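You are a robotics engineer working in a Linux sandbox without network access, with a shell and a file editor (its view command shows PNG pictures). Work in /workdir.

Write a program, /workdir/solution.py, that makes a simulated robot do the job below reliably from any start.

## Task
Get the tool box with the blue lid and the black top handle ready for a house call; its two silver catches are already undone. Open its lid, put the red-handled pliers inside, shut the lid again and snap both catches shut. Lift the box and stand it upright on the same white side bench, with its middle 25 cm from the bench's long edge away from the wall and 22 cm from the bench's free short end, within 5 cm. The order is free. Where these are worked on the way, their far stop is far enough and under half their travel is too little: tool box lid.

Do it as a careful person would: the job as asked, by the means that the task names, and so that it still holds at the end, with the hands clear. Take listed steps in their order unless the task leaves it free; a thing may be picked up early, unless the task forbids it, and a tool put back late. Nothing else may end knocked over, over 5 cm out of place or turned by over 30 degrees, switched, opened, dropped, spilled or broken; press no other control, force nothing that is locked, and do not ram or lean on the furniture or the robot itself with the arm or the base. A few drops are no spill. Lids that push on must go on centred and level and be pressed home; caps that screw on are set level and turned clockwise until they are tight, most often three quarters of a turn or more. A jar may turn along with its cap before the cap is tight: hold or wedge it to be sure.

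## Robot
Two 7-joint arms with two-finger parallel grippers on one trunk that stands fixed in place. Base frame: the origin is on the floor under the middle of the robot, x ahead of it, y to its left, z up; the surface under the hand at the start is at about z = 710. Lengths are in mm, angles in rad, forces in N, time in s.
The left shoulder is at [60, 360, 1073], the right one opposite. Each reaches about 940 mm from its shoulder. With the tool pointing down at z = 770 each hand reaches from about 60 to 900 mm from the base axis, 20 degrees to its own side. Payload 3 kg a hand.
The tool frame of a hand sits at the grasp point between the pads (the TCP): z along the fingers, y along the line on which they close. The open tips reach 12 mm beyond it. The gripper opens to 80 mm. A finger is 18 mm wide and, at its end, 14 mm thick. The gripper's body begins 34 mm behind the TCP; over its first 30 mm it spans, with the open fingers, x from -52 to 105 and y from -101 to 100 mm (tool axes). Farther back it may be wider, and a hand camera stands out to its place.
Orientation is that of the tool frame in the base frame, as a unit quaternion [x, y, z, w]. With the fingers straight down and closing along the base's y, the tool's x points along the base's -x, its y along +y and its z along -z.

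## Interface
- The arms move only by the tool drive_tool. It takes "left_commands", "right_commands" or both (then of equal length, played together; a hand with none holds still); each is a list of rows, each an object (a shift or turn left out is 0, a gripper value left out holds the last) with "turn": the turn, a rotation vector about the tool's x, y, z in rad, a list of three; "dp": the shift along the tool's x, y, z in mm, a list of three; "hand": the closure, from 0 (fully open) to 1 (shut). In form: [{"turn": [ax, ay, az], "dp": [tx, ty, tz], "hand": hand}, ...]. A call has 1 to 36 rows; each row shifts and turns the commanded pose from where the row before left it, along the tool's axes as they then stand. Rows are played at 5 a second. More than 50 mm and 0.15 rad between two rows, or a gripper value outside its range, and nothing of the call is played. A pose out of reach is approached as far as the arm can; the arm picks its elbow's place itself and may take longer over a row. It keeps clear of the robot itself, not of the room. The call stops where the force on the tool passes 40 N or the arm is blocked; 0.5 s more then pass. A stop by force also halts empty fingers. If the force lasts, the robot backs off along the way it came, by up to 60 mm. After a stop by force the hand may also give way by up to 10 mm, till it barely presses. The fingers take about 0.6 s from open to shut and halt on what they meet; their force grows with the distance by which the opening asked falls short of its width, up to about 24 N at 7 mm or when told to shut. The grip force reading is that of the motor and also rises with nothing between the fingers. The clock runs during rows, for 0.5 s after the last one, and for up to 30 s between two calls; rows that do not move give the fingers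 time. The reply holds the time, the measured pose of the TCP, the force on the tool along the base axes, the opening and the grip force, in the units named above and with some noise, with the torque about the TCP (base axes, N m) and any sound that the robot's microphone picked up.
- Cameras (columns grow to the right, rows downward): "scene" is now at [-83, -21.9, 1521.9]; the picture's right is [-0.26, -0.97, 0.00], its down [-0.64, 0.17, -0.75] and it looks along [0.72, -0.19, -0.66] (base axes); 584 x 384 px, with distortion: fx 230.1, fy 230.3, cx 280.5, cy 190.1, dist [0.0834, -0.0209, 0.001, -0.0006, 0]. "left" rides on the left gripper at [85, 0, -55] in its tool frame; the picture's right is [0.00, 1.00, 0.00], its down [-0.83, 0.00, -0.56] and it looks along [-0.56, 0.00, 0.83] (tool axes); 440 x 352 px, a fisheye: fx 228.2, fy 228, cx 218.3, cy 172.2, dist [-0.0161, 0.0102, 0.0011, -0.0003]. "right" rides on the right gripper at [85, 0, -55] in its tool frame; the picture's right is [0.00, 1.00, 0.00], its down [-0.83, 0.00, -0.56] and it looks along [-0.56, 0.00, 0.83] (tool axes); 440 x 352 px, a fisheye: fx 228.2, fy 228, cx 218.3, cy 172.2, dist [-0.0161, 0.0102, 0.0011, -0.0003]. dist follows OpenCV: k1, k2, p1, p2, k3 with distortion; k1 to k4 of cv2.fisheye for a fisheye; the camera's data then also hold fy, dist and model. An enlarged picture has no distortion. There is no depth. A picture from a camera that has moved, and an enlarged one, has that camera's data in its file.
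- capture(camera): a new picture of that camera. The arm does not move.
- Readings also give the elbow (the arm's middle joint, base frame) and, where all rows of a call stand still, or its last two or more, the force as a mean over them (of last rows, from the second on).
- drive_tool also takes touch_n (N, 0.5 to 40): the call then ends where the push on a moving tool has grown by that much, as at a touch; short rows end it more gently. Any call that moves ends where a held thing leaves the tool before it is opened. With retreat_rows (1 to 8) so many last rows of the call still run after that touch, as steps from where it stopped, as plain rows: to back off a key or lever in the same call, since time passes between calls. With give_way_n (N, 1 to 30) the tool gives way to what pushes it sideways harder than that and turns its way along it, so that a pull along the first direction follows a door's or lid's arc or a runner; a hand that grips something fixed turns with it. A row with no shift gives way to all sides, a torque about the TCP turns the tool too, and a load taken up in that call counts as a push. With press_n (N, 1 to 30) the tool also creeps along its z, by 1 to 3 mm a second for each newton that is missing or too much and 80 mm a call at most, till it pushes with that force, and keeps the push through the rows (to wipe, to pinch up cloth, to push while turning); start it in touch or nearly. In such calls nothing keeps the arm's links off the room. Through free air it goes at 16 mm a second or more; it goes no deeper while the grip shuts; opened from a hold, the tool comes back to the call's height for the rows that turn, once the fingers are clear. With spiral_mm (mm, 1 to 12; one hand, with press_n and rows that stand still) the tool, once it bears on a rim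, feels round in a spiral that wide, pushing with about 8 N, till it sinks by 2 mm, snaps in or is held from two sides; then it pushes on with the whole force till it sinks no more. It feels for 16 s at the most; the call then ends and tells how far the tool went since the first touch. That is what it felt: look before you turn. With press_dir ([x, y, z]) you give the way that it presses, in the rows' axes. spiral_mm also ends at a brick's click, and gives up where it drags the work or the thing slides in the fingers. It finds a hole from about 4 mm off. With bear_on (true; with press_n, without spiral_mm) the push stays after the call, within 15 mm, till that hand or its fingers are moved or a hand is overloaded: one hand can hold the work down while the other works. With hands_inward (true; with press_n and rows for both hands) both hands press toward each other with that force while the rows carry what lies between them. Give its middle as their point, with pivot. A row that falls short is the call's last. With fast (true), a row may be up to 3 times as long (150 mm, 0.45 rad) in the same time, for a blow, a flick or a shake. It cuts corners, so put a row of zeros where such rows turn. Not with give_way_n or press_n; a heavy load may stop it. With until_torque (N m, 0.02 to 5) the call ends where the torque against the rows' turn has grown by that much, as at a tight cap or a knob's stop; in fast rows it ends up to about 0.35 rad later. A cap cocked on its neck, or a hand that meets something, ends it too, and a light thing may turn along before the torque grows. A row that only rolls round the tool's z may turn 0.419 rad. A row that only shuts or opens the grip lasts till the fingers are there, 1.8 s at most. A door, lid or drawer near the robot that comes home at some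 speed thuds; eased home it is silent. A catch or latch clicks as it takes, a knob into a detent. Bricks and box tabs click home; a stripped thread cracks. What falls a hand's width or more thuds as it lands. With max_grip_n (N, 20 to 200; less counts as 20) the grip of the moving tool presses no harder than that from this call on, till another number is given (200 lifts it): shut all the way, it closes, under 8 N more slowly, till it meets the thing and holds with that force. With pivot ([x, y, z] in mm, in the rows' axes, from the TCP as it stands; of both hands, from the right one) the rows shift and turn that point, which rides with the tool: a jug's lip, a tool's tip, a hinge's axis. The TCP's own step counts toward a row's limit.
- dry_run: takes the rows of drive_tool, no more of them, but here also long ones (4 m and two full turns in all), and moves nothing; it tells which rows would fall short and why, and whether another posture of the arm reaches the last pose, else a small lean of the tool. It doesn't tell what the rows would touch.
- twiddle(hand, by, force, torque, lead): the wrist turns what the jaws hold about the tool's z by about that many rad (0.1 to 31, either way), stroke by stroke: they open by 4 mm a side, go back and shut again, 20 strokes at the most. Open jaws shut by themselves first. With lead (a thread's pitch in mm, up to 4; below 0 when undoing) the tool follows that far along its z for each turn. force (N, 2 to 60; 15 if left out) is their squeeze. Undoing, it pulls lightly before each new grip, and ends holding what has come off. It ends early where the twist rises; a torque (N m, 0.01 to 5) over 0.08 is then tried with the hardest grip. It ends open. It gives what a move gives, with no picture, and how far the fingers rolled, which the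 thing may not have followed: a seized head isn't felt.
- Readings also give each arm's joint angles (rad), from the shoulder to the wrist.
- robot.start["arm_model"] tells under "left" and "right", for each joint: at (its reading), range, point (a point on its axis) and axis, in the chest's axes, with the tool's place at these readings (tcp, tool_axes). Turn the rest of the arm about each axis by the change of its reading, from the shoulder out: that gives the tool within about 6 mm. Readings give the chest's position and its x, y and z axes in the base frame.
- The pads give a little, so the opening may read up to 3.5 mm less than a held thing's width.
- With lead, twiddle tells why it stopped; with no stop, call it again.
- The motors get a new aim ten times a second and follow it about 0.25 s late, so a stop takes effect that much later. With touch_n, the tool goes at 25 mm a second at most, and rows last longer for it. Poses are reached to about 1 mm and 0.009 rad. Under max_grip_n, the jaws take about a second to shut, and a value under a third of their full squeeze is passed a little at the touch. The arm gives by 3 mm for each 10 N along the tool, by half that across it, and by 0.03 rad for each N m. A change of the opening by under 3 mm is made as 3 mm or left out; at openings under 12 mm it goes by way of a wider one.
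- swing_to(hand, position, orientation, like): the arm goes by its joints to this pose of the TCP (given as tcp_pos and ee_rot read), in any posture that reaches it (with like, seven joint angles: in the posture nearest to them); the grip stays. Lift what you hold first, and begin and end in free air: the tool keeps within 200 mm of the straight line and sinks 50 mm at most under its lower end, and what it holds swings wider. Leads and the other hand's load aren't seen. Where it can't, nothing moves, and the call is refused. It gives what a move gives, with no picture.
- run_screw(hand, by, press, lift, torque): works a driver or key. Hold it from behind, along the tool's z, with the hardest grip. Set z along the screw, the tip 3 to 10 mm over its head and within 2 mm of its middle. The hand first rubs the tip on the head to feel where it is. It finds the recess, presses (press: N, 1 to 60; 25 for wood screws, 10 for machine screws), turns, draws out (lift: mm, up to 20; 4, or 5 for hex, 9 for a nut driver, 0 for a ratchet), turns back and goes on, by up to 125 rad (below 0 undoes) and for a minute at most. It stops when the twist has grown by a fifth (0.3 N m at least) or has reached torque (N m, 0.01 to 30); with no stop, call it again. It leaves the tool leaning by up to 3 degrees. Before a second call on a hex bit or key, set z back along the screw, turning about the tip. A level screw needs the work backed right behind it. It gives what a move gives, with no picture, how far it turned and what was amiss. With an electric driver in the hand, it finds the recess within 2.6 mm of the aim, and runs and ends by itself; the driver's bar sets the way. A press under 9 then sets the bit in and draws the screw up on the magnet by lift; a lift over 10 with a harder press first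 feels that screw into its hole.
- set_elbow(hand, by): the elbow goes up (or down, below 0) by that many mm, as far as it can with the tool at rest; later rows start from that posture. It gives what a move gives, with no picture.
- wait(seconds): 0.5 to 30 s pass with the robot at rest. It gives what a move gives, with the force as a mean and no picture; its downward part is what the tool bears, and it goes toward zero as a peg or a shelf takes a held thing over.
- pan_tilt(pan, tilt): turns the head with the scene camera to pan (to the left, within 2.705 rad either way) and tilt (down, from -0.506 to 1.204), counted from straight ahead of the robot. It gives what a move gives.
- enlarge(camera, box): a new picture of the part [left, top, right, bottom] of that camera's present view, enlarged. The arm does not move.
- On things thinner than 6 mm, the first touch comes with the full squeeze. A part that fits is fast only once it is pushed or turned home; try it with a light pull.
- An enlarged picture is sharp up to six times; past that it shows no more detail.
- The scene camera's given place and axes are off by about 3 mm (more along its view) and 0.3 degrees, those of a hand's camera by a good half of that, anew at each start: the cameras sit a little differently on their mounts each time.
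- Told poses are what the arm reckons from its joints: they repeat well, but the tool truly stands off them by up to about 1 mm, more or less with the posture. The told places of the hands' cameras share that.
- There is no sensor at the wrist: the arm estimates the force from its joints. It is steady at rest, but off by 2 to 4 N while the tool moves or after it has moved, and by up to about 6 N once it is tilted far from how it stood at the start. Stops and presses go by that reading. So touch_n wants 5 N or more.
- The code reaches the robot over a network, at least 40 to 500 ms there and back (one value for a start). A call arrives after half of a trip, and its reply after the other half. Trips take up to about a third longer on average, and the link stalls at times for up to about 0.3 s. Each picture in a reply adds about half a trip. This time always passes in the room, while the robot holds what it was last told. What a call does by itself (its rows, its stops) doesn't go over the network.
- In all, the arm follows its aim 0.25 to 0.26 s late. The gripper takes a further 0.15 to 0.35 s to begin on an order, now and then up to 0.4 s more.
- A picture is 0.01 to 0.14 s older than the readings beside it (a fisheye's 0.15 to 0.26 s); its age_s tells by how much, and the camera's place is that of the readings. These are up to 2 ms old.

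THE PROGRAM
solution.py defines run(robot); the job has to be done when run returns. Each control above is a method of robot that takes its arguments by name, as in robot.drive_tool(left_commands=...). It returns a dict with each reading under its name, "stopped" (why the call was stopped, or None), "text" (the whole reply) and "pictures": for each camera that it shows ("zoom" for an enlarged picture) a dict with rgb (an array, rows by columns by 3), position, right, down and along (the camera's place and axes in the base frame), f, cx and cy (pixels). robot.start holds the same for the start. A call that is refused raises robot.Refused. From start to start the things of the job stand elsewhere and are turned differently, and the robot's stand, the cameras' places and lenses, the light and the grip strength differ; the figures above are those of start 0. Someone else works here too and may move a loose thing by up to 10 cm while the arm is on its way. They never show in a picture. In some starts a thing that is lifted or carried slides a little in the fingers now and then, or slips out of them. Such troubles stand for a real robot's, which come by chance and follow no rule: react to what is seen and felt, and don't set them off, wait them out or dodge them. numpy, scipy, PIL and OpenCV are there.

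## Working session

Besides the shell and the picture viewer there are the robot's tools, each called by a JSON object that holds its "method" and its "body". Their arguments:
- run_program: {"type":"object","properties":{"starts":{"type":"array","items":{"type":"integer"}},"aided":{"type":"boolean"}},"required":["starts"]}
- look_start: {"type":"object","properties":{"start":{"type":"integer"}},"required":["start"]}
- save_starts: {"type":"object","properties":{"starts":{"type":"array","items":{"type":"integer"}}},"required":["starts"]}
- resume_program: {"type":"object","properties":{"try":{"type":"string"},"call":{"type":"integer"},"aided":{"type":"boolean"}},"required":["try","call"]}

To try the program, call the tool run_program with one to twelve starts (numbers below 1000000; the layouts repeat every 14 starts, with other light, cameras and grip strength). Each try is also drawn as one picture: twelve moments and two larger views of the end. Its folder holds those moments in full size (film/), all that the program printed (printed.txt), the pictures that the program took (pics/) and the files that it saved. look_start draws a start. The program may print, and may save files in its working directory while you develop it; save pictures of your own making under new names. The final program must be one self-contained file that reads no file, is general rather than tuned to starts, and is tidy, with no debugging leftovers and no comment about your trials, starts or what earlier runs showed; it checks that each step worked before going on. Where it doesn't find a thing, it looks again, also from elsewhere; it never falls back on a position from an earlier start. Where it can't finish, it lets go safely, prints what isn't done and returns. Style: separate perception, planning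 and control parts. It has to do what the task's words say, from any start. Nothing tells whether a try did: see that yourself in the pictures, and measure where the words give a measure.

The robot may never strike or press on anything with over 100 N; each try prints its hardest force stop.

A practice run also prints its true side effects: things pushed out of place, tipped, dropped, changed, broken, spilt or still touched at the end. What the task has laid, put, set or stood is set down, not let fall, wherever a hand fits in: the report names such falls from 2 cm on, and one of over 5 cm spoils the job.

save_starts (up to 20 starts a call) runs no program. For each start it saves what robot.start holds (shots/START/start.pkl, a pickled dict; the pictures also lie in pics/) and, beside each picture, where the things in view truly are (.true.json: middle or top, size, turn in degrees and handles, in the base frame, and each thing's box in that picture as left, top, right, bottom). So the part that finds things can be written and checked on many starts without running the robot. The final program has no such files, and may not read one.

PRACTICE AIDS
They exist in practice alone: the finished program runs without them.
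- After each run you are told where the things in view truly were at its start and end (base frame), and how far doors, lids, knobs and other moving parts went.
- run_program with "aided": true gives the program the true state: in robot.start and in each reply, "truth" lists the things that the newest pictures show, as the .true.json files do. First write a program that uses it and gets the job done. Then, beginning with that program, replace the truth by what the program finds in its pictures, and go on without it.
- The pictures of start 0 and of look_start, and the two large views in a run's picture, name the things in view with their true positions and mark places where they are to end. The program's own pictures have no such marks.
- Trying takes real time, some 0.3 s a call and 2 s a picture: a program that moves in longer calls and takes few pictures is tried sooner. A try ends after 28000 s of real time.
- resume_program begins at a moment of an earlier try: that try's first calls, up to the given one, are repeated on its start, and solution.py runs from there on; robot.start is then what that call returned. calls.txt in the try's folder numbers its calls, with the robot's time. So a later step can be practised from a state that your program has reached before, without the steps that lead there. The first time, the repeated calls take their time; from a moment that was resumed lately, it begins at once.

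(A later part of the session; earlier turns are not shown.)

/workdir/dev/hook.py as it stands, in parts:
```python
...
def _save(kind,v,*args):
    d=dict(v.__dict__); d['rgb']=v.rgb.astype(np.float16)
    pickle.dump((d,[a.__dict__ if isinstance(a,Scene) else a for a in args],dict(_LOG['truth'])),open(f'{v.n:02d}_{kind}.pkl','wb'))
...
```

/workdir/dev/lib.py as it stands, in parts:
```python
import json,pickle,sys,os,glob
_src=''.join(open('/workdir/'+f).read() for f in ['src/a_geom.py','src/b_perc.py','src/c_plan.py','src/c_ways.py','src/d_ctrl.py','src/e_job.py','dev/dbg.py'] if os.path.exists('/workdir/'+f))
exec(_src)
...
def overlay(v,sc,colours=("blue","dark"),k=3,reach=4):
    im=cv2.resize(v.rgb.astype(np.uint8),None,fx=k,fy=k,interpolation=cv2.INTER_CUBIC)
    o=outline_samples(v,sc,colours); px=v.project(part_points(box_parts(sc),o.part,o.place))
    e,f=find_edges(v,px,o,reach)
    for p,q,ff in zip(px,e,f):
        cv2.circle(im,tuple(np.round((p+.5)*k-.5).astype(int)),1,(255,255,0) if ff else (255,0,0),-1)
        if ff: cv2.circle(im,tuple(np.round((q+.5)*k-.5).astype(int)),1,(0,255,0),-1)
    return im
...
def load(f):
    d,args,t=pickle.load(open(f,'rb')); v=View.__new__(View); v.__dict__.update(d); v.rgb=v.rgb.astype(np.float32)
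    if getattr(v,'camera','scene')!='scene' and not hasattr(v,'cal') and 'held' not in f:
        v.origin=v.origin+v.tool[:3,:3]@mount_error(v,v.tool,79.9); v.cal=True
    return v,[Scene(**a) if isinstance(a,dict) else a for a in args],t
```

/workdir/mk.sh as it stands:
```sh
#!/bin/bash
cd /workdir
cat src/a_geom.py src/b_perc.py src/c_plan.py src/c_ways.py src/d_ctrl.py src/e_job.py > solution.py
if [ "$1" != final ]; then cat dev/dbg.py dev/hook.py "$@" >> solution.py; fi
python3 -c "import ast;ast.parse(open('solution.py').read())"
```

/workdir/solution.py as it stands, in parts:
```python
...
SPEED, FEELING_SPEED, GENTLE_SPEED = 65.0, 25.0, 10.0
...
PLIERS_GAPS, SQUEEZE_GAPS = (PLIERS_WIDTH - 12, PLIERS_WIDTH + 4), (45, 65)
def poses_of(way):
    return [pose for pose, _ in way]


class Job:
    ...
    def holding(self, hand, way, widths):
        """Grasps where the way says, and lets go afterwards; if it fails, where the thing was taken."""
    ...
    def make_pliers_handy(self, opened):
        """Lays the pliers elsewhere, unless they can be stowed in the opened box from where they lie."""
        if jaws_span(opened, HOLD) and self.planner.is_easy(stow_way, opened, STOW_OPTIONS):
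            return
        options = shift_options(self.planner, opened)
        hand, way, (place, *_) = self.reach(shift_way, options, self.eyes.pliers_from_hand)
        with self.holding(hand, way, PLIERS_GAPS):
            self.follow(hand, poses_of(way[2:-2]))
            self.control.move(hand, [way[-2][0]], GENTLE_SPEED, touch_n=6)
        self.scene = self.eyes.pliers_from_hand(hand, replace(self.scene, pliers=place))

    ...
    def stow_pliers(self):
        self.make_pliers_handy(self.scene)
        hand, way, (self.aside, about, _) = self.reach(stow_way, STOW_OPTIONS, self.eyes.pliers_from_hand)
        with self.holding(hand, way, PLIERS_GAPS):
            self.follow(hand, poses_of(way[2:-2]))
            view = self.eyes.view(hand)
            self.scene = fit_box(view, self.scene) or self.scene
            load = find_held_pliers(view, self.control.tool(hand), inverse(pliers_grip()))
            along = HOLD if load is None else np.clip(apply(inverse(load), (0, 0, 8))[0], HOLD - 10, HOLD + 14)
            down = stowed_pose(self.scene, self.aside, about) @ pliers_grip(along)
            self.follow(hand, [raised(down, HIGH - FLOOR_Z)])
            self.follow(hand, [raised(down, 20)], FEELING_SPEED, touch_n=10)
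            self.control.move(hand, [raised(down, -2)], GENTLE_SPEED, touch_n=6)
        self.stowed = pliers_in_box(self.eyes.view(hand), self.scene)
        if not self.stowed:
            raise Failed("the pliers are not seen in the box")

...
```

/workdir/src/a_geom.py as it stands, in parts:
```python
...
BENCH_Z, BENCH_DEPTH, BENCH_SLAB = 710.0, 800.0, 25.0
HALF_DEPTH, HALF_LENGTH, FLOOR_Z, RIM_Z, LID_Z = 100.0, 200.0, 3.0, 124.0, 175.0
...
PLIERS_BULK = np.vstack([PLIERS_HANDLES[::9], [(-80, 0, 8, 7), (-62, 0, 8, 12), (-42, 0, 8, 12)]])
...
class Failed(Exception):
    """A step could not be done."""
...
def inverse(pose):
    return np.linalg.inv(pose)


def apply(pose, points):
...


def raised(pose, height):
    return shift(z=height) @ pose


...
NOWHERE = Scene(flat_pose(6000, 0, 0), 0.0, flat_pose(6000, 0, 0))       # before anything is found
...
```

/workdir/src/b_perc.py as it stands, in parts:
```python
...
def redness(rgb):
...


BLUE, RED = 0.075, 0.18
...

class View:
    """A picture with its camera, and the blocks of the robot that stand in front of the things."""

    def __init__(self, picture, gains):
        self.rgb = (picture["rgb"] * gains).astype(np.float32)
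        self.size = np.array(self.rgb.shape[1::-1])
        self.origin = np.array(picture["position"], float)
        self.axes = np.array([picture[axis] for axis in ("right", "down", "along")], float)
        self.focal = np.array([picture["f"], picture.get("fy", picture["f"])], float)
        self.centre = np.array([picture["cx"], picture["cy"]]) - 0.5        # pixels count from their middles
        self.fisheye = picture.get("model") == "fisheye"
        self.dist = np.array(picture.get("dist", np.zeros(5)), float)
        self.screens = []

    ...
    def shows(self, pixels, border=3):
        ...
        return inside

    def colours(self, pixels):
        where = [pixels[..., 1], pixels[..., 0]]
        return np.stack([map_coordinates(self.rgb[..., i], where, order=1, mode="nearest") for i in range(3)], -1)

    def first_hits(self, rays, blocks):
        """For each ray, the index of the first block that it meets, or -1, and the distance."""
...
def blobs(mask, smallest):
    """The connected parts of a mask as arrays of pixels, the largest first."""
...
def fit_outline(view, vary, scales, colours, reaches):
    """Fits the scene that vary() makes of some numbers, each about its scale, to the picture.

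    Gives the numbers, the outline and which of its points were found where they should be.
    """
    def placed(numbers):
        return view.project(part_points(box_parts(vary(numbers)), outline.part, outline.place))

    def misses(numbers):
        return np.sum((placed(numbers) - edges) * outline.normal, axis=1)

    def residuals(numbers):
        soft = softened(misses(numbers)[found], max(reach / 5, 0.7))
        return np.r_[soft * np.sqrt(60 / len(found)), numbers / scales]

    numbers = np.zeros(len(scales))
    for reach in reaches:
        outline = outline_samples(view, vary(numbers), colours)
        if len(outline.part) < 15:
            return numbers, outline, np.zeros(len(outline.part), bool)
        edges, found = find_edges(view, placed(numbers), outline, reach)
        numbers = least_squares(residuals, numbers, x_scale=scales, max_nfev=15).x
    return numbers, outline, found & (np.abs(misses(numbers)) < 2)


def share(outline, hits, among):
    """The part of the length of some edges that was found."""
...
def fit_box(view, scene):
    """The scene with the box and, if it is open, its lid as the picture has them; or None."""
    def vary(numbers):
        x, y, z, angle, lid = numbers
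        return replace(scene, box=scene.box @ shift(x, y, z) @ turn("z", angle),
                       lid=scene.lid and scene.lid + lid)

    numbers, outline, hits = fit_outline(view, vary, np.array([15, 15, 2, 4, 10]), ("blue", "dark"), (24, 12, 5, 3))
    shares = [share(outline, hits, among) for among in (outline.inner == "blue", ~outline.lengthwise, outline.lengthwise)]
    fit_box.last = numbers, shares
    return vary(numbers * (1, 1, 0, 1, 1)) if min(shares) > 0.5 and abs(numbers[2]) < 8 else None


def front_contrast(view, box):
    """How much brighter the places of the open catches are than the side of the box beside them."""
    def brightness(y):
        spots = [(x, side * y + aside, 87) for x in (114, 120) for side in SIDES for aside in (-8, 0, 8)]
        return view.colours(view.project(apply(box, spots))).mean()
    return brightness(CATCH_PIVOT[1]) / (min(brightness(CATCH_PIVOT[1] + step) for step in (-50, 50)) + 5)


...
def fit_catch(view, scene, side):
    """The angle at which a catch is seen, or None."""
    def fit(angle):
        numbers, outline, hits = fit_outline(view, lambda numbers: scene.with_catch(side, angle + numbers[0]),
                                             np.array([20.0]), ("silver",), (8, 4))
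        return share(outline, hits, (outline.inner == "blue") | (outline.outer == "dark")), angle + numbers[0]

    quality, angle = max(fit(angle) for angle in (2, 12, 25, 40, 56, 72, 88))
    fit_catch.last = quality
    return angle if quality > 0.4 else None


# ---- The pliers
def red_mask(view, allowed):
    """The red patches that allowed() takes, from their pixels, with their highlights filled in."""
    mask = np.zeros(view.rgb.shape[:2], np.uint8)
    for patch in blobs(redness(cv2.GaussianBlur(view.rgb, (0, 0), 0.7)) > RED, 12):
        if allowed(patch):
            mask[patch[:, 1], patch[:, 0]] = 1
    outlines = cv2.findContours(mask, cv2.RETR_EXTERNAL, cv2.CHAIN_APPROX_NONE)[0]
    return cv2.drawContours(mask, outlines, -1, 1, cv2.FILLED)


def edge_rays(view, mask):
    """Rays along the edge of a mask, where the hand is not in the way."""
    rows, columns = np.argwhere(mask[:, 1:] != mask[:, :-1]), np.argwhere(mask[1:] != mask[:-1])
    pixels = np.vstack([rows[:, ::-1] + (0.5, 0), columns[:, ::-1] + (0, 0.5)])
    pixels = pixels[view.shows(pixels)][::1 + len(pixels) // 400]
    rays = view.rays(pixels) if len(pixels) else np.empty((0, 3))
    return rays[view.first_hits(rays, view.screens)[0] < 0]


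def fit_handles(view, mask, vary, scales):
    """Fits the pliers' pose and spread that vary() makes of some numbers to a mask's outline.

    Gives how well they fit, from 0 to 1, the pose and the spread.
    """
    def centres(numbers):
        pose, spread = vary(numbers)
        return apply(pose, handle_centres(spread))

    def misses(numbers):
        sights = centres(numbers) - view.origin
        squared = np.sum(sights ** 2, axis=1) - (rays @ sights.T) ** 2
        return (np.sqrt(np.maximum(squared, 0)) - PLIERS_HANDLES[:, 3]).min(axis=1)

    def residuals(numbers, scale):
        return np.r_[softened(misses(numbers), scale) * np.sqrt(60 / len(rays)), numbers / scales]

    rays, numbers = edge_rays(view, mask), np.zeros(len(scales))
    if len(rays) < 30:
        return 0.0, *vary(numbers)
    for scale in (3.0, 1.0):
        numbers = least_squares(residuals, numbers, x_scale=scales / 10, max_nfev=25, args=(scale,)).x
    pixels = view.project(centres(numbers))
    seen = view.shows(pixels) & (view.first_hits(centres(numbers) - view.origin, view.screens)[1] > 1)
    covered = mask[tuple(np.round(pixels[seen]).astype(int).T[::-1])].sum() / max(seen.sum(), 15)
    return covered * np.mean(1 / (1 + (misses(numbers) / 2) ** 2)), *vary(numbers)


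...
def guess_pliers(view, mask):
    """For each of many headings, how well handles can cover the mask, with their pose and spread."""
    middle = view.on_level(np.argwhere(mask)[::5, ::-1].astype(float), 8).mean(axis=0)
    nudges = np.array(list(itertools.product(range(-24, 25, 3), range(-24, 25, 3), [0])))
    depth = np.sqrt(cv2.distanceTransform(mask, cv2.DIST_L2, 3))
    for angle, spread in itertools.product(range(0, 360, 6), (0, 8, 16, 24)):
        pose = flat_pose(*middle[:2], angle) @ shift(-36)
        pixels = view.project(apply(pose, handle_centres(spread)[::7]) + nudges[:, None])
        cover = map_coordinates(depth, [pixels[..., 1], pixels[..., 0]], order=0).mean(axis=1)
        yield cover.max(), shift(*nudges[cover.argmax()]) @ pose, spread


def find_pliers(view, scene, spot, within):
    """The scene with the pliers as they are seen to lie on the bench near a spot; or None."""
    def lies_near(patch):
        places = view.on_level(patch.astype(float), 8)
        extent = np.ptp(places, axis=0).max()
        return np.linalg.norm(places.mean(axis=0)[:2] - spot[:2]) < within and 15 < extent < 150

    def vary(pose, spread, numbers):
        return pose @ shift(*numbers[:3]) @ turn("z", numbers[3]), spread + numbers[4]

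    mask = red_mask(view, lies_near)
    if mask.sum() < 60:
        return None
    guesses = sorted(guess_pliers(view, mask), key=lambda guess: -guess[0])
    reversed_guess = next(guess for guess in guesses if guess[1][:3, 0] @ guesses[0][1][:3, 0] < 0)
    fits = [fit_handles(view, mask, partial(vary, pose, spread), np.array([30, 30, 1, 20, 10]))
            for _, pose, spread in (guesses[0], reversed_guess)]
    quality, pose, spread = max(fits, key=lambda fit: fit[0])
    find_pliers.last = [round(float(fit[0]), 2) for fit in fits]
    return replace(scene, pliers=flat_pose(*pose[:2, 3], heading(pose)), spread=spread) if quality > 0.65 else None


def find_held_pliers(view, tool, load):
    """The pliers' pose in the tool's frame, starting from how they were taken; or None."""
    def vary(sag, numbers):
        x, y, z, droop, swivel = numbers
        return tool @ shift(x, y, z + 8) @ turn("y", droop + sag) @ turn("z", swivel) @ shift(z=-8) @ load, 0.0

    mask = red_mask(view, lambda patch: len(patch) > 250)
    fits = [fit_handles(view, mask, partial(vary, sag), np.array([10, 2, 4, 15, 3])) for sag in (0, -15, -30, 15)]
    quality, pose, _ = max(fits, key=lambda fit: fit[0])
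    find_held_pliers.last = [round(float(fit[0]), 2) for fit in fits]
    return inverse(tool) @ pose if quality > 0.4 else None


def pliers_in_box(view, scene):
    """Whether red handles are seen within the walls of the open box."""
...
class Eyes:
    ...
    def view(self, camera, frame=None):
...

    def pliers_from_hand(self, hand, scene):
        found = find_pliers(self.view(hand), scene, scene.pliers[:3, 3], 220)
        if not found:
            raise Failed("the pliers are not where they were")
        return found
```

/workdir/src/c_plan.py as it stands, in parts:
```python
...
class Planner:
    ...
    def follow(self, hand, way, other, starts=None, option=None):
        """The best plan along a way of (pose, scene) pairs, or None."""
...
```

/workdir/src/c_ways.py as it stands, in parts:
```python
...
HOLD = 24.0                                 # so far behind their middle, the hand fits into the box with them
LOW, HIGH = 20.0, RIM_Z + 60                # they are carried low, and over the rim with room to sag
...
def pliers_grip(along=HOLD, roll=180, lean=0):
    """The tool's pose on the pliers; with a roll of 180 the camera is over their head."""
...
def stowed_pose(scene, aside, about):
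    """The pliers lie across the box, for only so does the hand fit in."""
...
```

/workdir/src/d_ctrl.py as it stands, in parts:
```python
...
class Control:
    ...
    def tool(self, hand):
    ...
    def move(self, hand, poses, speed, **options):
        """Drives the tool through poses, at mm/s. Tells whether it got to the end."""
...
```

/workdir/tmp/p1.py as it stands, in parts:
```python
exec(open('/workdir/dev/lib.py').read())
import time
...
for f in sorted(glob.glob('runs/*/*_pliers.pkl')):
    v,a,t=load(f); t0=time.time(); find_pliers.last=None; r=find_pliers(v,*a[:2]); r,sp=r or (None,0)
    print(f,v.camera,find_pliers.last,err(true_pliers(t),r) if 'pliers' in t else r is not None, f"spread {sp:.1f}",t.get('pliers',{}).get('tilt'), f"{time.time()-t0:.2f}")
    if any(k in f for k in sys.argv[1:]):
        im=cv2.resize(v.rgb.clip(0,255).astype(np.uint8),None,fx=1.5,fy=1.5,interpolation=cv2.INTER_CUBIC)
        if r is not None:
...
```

View /workdir/tmp/v.png

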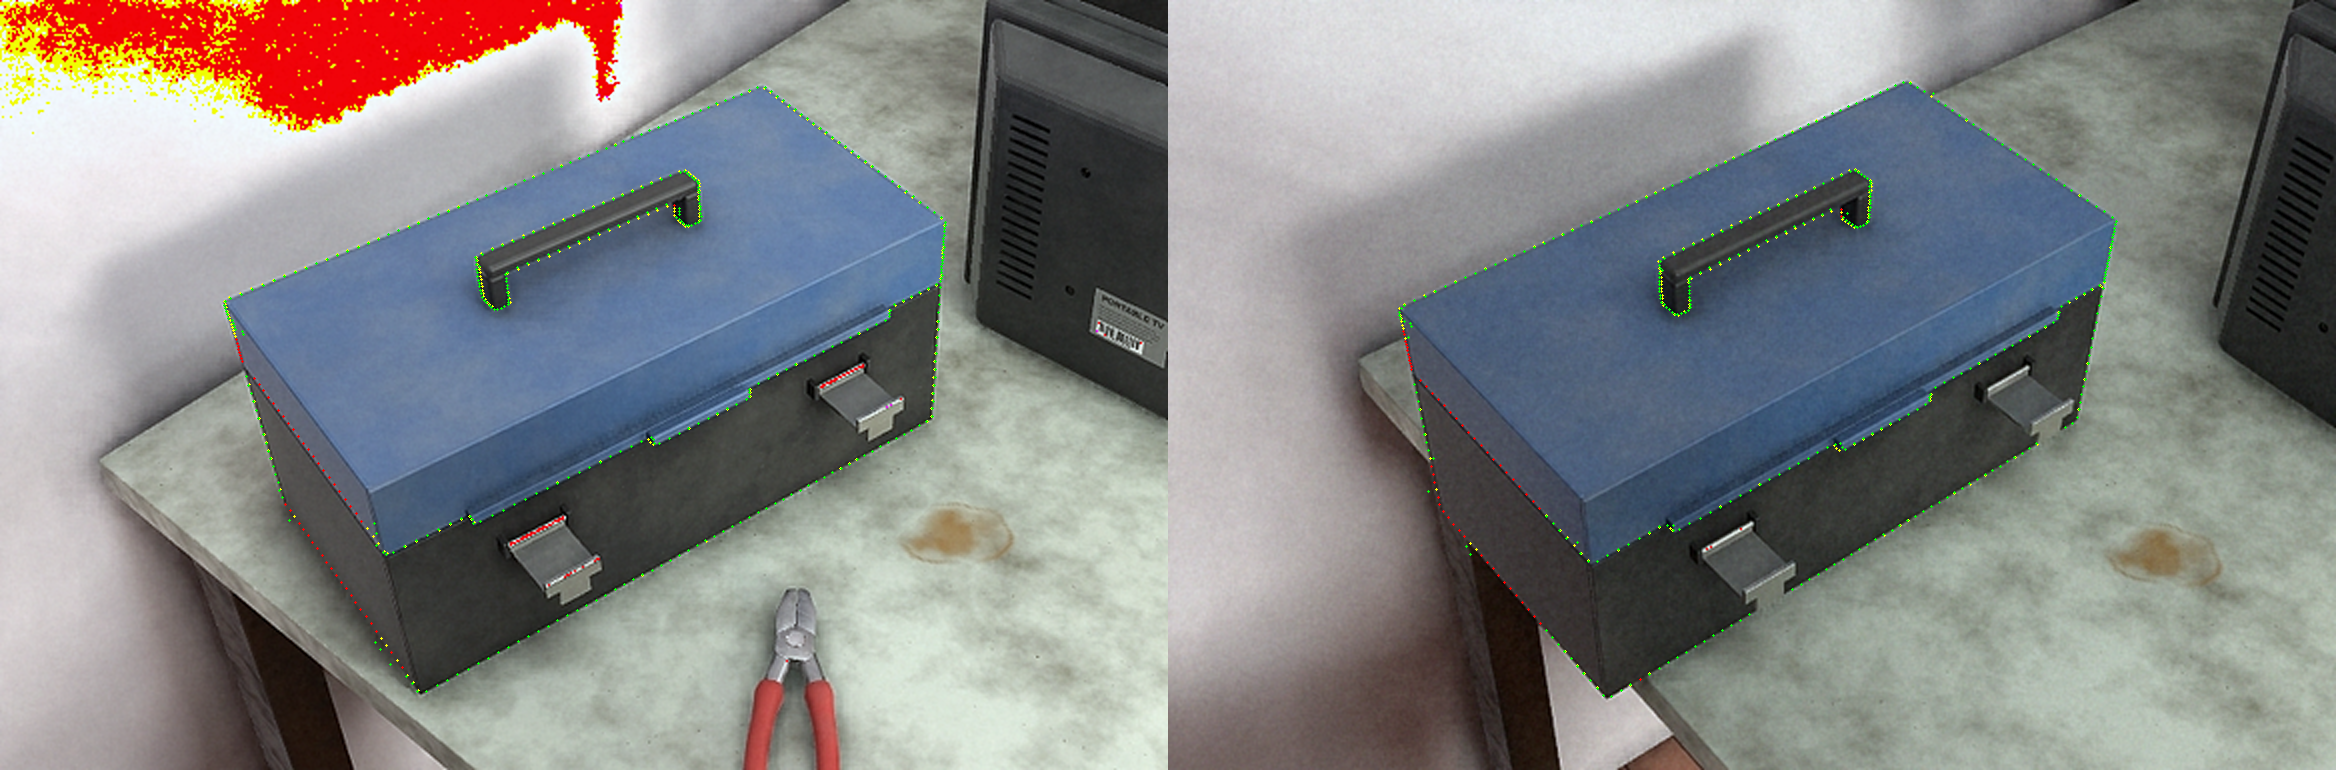

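```bash
cd /workdir; python3 - <<'E'
p='src/b_perc.py'; s=open(p).read()
old=s[s.index("    shares = [share"):s.index("def front_contrast")]
new='''    blue, crosswise = share(outline, hits, outline.inner == "blue"), share(outline, hits, ~outline.lengthwise)
    fit_box.last = numbers, (blue, crosswise)
    return vary(numbers * (1, 1, 0, 1, 1)) if blue > 0.55 and crosswise > 0.42 and abs(numbers[2]) < 8 else None


'''
s=s.replace(old,new)
old=s[s.index("def red_mask"):s.index("def fit_handles")]
new='''def red_mask(view, allowed):
    """The red patches that allowed() takes, from their pixels."""
    mask = np.zeros(view.rgb.shape[:2], np.uint8)
    for patch in blobs(view.red > RED, 12):
        if allowed(patch):
            mask[patch[:, 1], patch[:, 0]] = 1
    return mask


def edge_rays(view, mask):
    """Rays along the edge of a red mask, but not where it fades into a highlight or meets the hand."""
    rows, columns = np.argwhere(mask[:, 1:] != mask[:, :-1]), np.argwhere(mask[1:] != mask[:-1])
    pixels = np.vstack([rows[:, ::-1] + (0.5, 0), columns[:, ::-1] + (0, 0.5)])
    sharp = sample(cv2.erode(view.red, np.ones((5, 5))), pixels) < RED / 3
    pixels = pixels[sharp & view.shows(pixels)][::1 + len(pixels) // 400]
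    rays = view.rays(pixels) if len(pixels) else np.empty((0, 3))
    return rays[view.first_hits(rays, view.screens)[0] < 0]


'''
s=s.replace(old,new)
s=s.replace("covered = mask[tuple(np.round(pixels[seen]).astype(int).T[::-1])].sum() / max(seen.sum(), 15)","covered = np.sum(sample(view.red, pixels[seen]) > RED / 3) / max(seen.sum(), 15)")
s=s.replace("cover = map_coordinates(depth, [pixels[..., 1], pixels[..., 0]], order=0).mean(axis=1)","cover = sample(depth, pixels).mean(axis=1)")
s=s.replace('''        where = [pixels[..., 1], pixels[..., 0]]
        return np.stack([map_coordinates(self.rgb[..., i], where, order=1, mode="nearest") for i in range(3)], -1)''','''        return np.stack([sample(self.rgb[..., i], pixels) for i in range(3)], axis=-1)''')
s=s.replace('''class View:''','''def sample(image, pixels):
    return map_coordinates(image, [pixels[..., 1], pixels[..., 0]], order=1, mode="nearest")


class View:''')
s=s.replace('''        self.size = np.array(self.rgb''','''        self.red = redness(cv2.GaussianBlur(self.rgb, (0, 0), 0.7))
        self.size = np.array(self.rgb''')
open(p,'w').write(s)
p='dev/lib.py'; s=open(p).read()
s=s.replace("v.rgb=v.rgb.astype(np.float32)\n","v.rgb=v.rgb.astype(np.float32); v.red=redness(cv2.GaussianBlur(v.rgb,(0,0),.7))\n").replace("v.rgb.astype(np.uint8)","v.rgb.clip(0,255).astype(np.uint8)")
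open(p,'w').write(s)
p='dev/hook.py'; s=open(p).read()
s=s.replace("d['rgb']=v.rgb.astype(np.float16)","d['rgb']=v.rgb.astype(np.float16); d.pop('red')")
open(p,'w').write(s)
p='tmp/p1.py'; s=open(p).read()
s=s.replace("r=find_pliers(v,*a[:2]); r,sp=r or (None,0)","r=find_pliers(v,*(a if isinstance(a[0],Scene) else [NOWHERE]+a[:2])); r,sp=(r.pliers,r.spread) if r else (None,0)")
open(p,'w').write(s)
E
python3 tmp/p1.py | grep -v 022_start1/[12]
```

```text
runs/022_start1/04_pliers.pkl scene [0.97, 0.53]   -1.7   2.5   -0.7 spread 0.1 1 0.18
runs/022_start1/09_pliers.pkl scene [0.97, 0.53]   -1.8   2.5   -0.6 spread 0.2 1 0.18
runs/023_start2/06_pliers.pkl scene [0.93, 0.56]    0.2   4.1   -0.2 spread 0.3 1 0.17
runs/023_start2/11_pliers.pkl scene [0.92, 0.56]    0.0   4.0   -0.1 spread 0.3 1 0.16
runs/023_start2/14_pliers.pkl left [0.89, 0.58]    4.6  -0.3    0.2 spread 0.4 1 0.16
runs/023_start2/19_pliers.pkl scene [0.92, 0.43]    4.0  23.1    2.2 spread 6.1 179 0.16
runs/023_start2/20_pliers.pkl right [0.91, 0.72]    4.2  17.3    1.7 spread 5.7 179 0.15
runs/023_start2/24_pliers.pkl scene [0.92, 0.44]    3.7  23.1    2.1 spread 6.1 179 0.18
runs/023_start2/26_pliers.pkl scene [0.91, 0.42]    2.8  23.8    2.1 spread 6.1 179 0.16
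runs/023_start2/27_pliers.pkl left [0.92, 0.47]    3.7  17.3    1.1 spread 5.5 179 0.15
runs/023_start2/31_pliers.pkl scene [0.92, 0.44]    3.8  23.0    2.2 spread 6.0 179 0.17
runs/023_start2/33_pliers.pkl scene [0.91, 0.43]    2.7  23.7    2.2 spread 6.0 179 0.17
runs/023_start2/34_pliers.pkl left [0.92, 0.5]    4.3  16.7    2.1 spread 6.3 179 0.16
runs/023_start2/38_pliers.pkl scene [0.92, 0.44]    3.8  23.2    2.0 spread 6.0 179 0.17
runs/023_start2/40_pliers.pkl scene [0.92, 0.42]    3.1  23.8    2.1 spread 6.1 179 0.17
runs/023_start2/41_pliers.pkl left [0.9, 0.53]    3.9  16.3    2.8 spread 5.9 179 0.14
runs/023_start2/45_pliers.pkl scene [0.92, 0.43]    3.4  23.0    2.2 spread 6.0 179 0.17
runs/023_start2/47_pliers.pkl scene [0.91, 0.42]    2.4  23.7    2.2 spread 6.1 179 0.18
runs/023_start2/48_pliers.pkl left [0.91, 0.52]    4.1  16.9    2.2 spread 6.2 179 0.14
runs/030_start3/04_pliers.pkl scene [0.96, 0.55]    7.7   6.9   -1.0 spread 0.0 1 0.18
runs/030_start3/09_pliers.pkl left [0.89, 0.52]    3.7  -0.7   -2.1 spread 0.2 1 0.18
runs/030_start4/04_pliers.pkl scene [0.96, 0.51]   -3.9   5.0    0.2 spread 0.1 1 0.16
runs/030_start4/07_pliers.pkl left [0.86, 0.52]    4.8  -1.6    0.3 spread 0.2 1 0.17
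runs/023_start2/15_held.pkl [0.78, 0.78, 0.78, 0.78] (array([-1. , -0.3,  1.2]), array([-0.1,  7.2, -2. ])) 1
runs/030_start3/10_held.pkl [0.72, 0.72, 0.68, 0.72] (array([-0.7, -0.1,  5.1]), array([-0. ,  5.1, -0.1])) 1
runs/030_start4/08_held.pkl [0.8, 0.8, 0.79, 0.79] (array([-0.7,  0.3,  3.5]), array([-0. ,  3.1, -0.8])) 0
```

```bash
cd /workdir; python3 - <<'E'
p='src/b_perc.py'; s=open(p).read()
s=s.replace('''def edge_rays(view, mask):
    """Rays along the edge of a red mask, but not where it fades into a highlight or meets the hand."""''','''def edge_rays(view, mask, fades_to):
    """Rays along the edge of a red mask, where the redness falls that low and the hand is not in the way."""''')
s=s.replace("pixels) < RED / 3\n    pixels = pixels[sharp","pixels) < fades_to\n    pixels = pixels[sharp")
s=s.replace('''def fit_handles(view, mask, vary, scales):
    """Fits the pliers' pose and spread that vary() makes of some numbers to a mask's outline.''','''def fit_handles(view, rays, vary, scales):
    """Fits the pliers' pose and spread that vary() makes of some numbers to rays that graze the handles.''')
s=s.replace("    rays, numbers = edge_rays(view, mask), np.zeros(len(scales))\n","    numbers = np.zeros(len(scales))\n")
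s=s.replace("fits = [fit_handles(view, mask, partial(vary, pose, spread)","fits = [fit_handles(view, edge_rays(view, mask, RED), partial(vary, pose, spread)")
s=s.replace('''    mask = red_mask(view, lambda patch: len(patch) > 250)
    fits = [fit_handles(view, mask, partial(vary, sag), np.array([10, 2, 4, 15, 3])) for sag in (0, -15, -30, 15)]''','''    rays = edge_rays(view, red_mask(view, lambda patch: len(patch) > 250), RED / 3)     # not along highlights
    fits = [fit_handles(view, rays, partial(vary, sag), np.array([10, 2, 2, 15, 3])) for sag in (0, -20, -40)]''')
s=s.replace("if quality > 0.4 else None\n\n\ndef pliers_in_box","if quality > 0.5 else None\n\n\ndef pliers_in_box")
s=s.replace('''    def pliers_from_hand(self''','''    def held_pliers(self, hand, load):
        """Where the held pliers are in the tool's frame; as they were taken, if that can't be seen."""
        seen = find_held_pliers(self.view(hand), self.control.tool(hand), load)
        return load if seen is None else seen

    def pliers_from_hand(self''')
open(p,'w').write(s)

p='src/e_job.py'; s=open(p).read()
old=s[s.index("        with self.holding(hand, way, PLIERS_GAPS):\n            self.follow(hand, poses_of(way[2:-2]))\n            view"):s.index("        self.stowed = pliers_in_box(self.eyes.view(hand)")]
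new='''        poses, taken = poses_of(way), inverse(pliers_grip())
        risen = next(i for i in range(2, len(poses)) if poses[i][2, 3] > BENCH_Z + HIGH)
        with self.holding(hand, way, PLIERS_GAPS):
            self.follow(hand, poses[2:risen + 1])
            hanging = apply(poses[risen] @ self.eyes.held_pliers(hand, taken), PLIERS_BULK[:, :3])
            if hanging[:, 2].min() < BENCH_Z + RIM_Z + 15:
                raise Failed("the pliers hang too low to pass the rim")
            self.follow(hand, poses[risen + 1:-2])
            along = apply(inverse(self.eyes.held_pliers(hand, taken)), (0, 0, 8))[0]
            down = stowed_pose(self.scene, self.aside, about) @ pliers_grip(np.clip(along, HOLD - 10, HOLD + 14))
            self.follow(hand, [raised(down, HIGH - FLOOR_Z)])
            self.follow(hand, [raised(down, 20)], FEELING_SPEED, touch_n=10)
            self.control.move(hand, [raised(down, -2)], GENTLE_SPEED, touch_n=6)
'''
s=s.replace(old,new)
open(p,'w').write(s)
E
python3 tmp/p1.py | grep -E "030|held|/14_"; ./mk.sh
```

```text
runs/022_start1/14_pliers.pkl scene [0.97, 0.53]   -1.8   2.5   -0.6 spread 0.2 1 0.18
runs/023_start2/14_pliers.pkl left [0.85, 0.52]    4.3  -0.6    1.4 spread 0.2 1 0.17
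runs/030_start3/04_pliers.pkl scene [0.96, 0.53]    7.6   7.0   -1.0 spread -0.0 1 0.17
runs/030_start3/09_pliers.pkl left [0.91, 0.5]    3.7  -0.9    0.2 spread 0.1 1 0.16
runs/030_start4/04_pliers.pkl scene [0.96, 0.51]   -3.9   5.0    0.2 spread 0.1 1 0.16
runs/030_start4/07_pliers.pkl left [0.91, 0.5]    4.8  -1.5    0.6 spread 0.2 1 0.15
runs/023_start2/15_held.pkl [0.78, 0.78, 0.43] (array([ 0.1, -0.5,  1.1]), array([-0.1,  2.9, -2.2])) 1
runs/030_start3/10_held.pkl [0.72, 0.72, 0.72] (array([ 0.1, -0. ,  4.2]), array([-0. ,  4.7, -0.3])) 1
runs/030_start4/08_held.pkl [0.79, 0.79, 0.79] (array([-0.3,  0.3,  2.6]), array([-0. ,  2.4, -0.8])) 0
```

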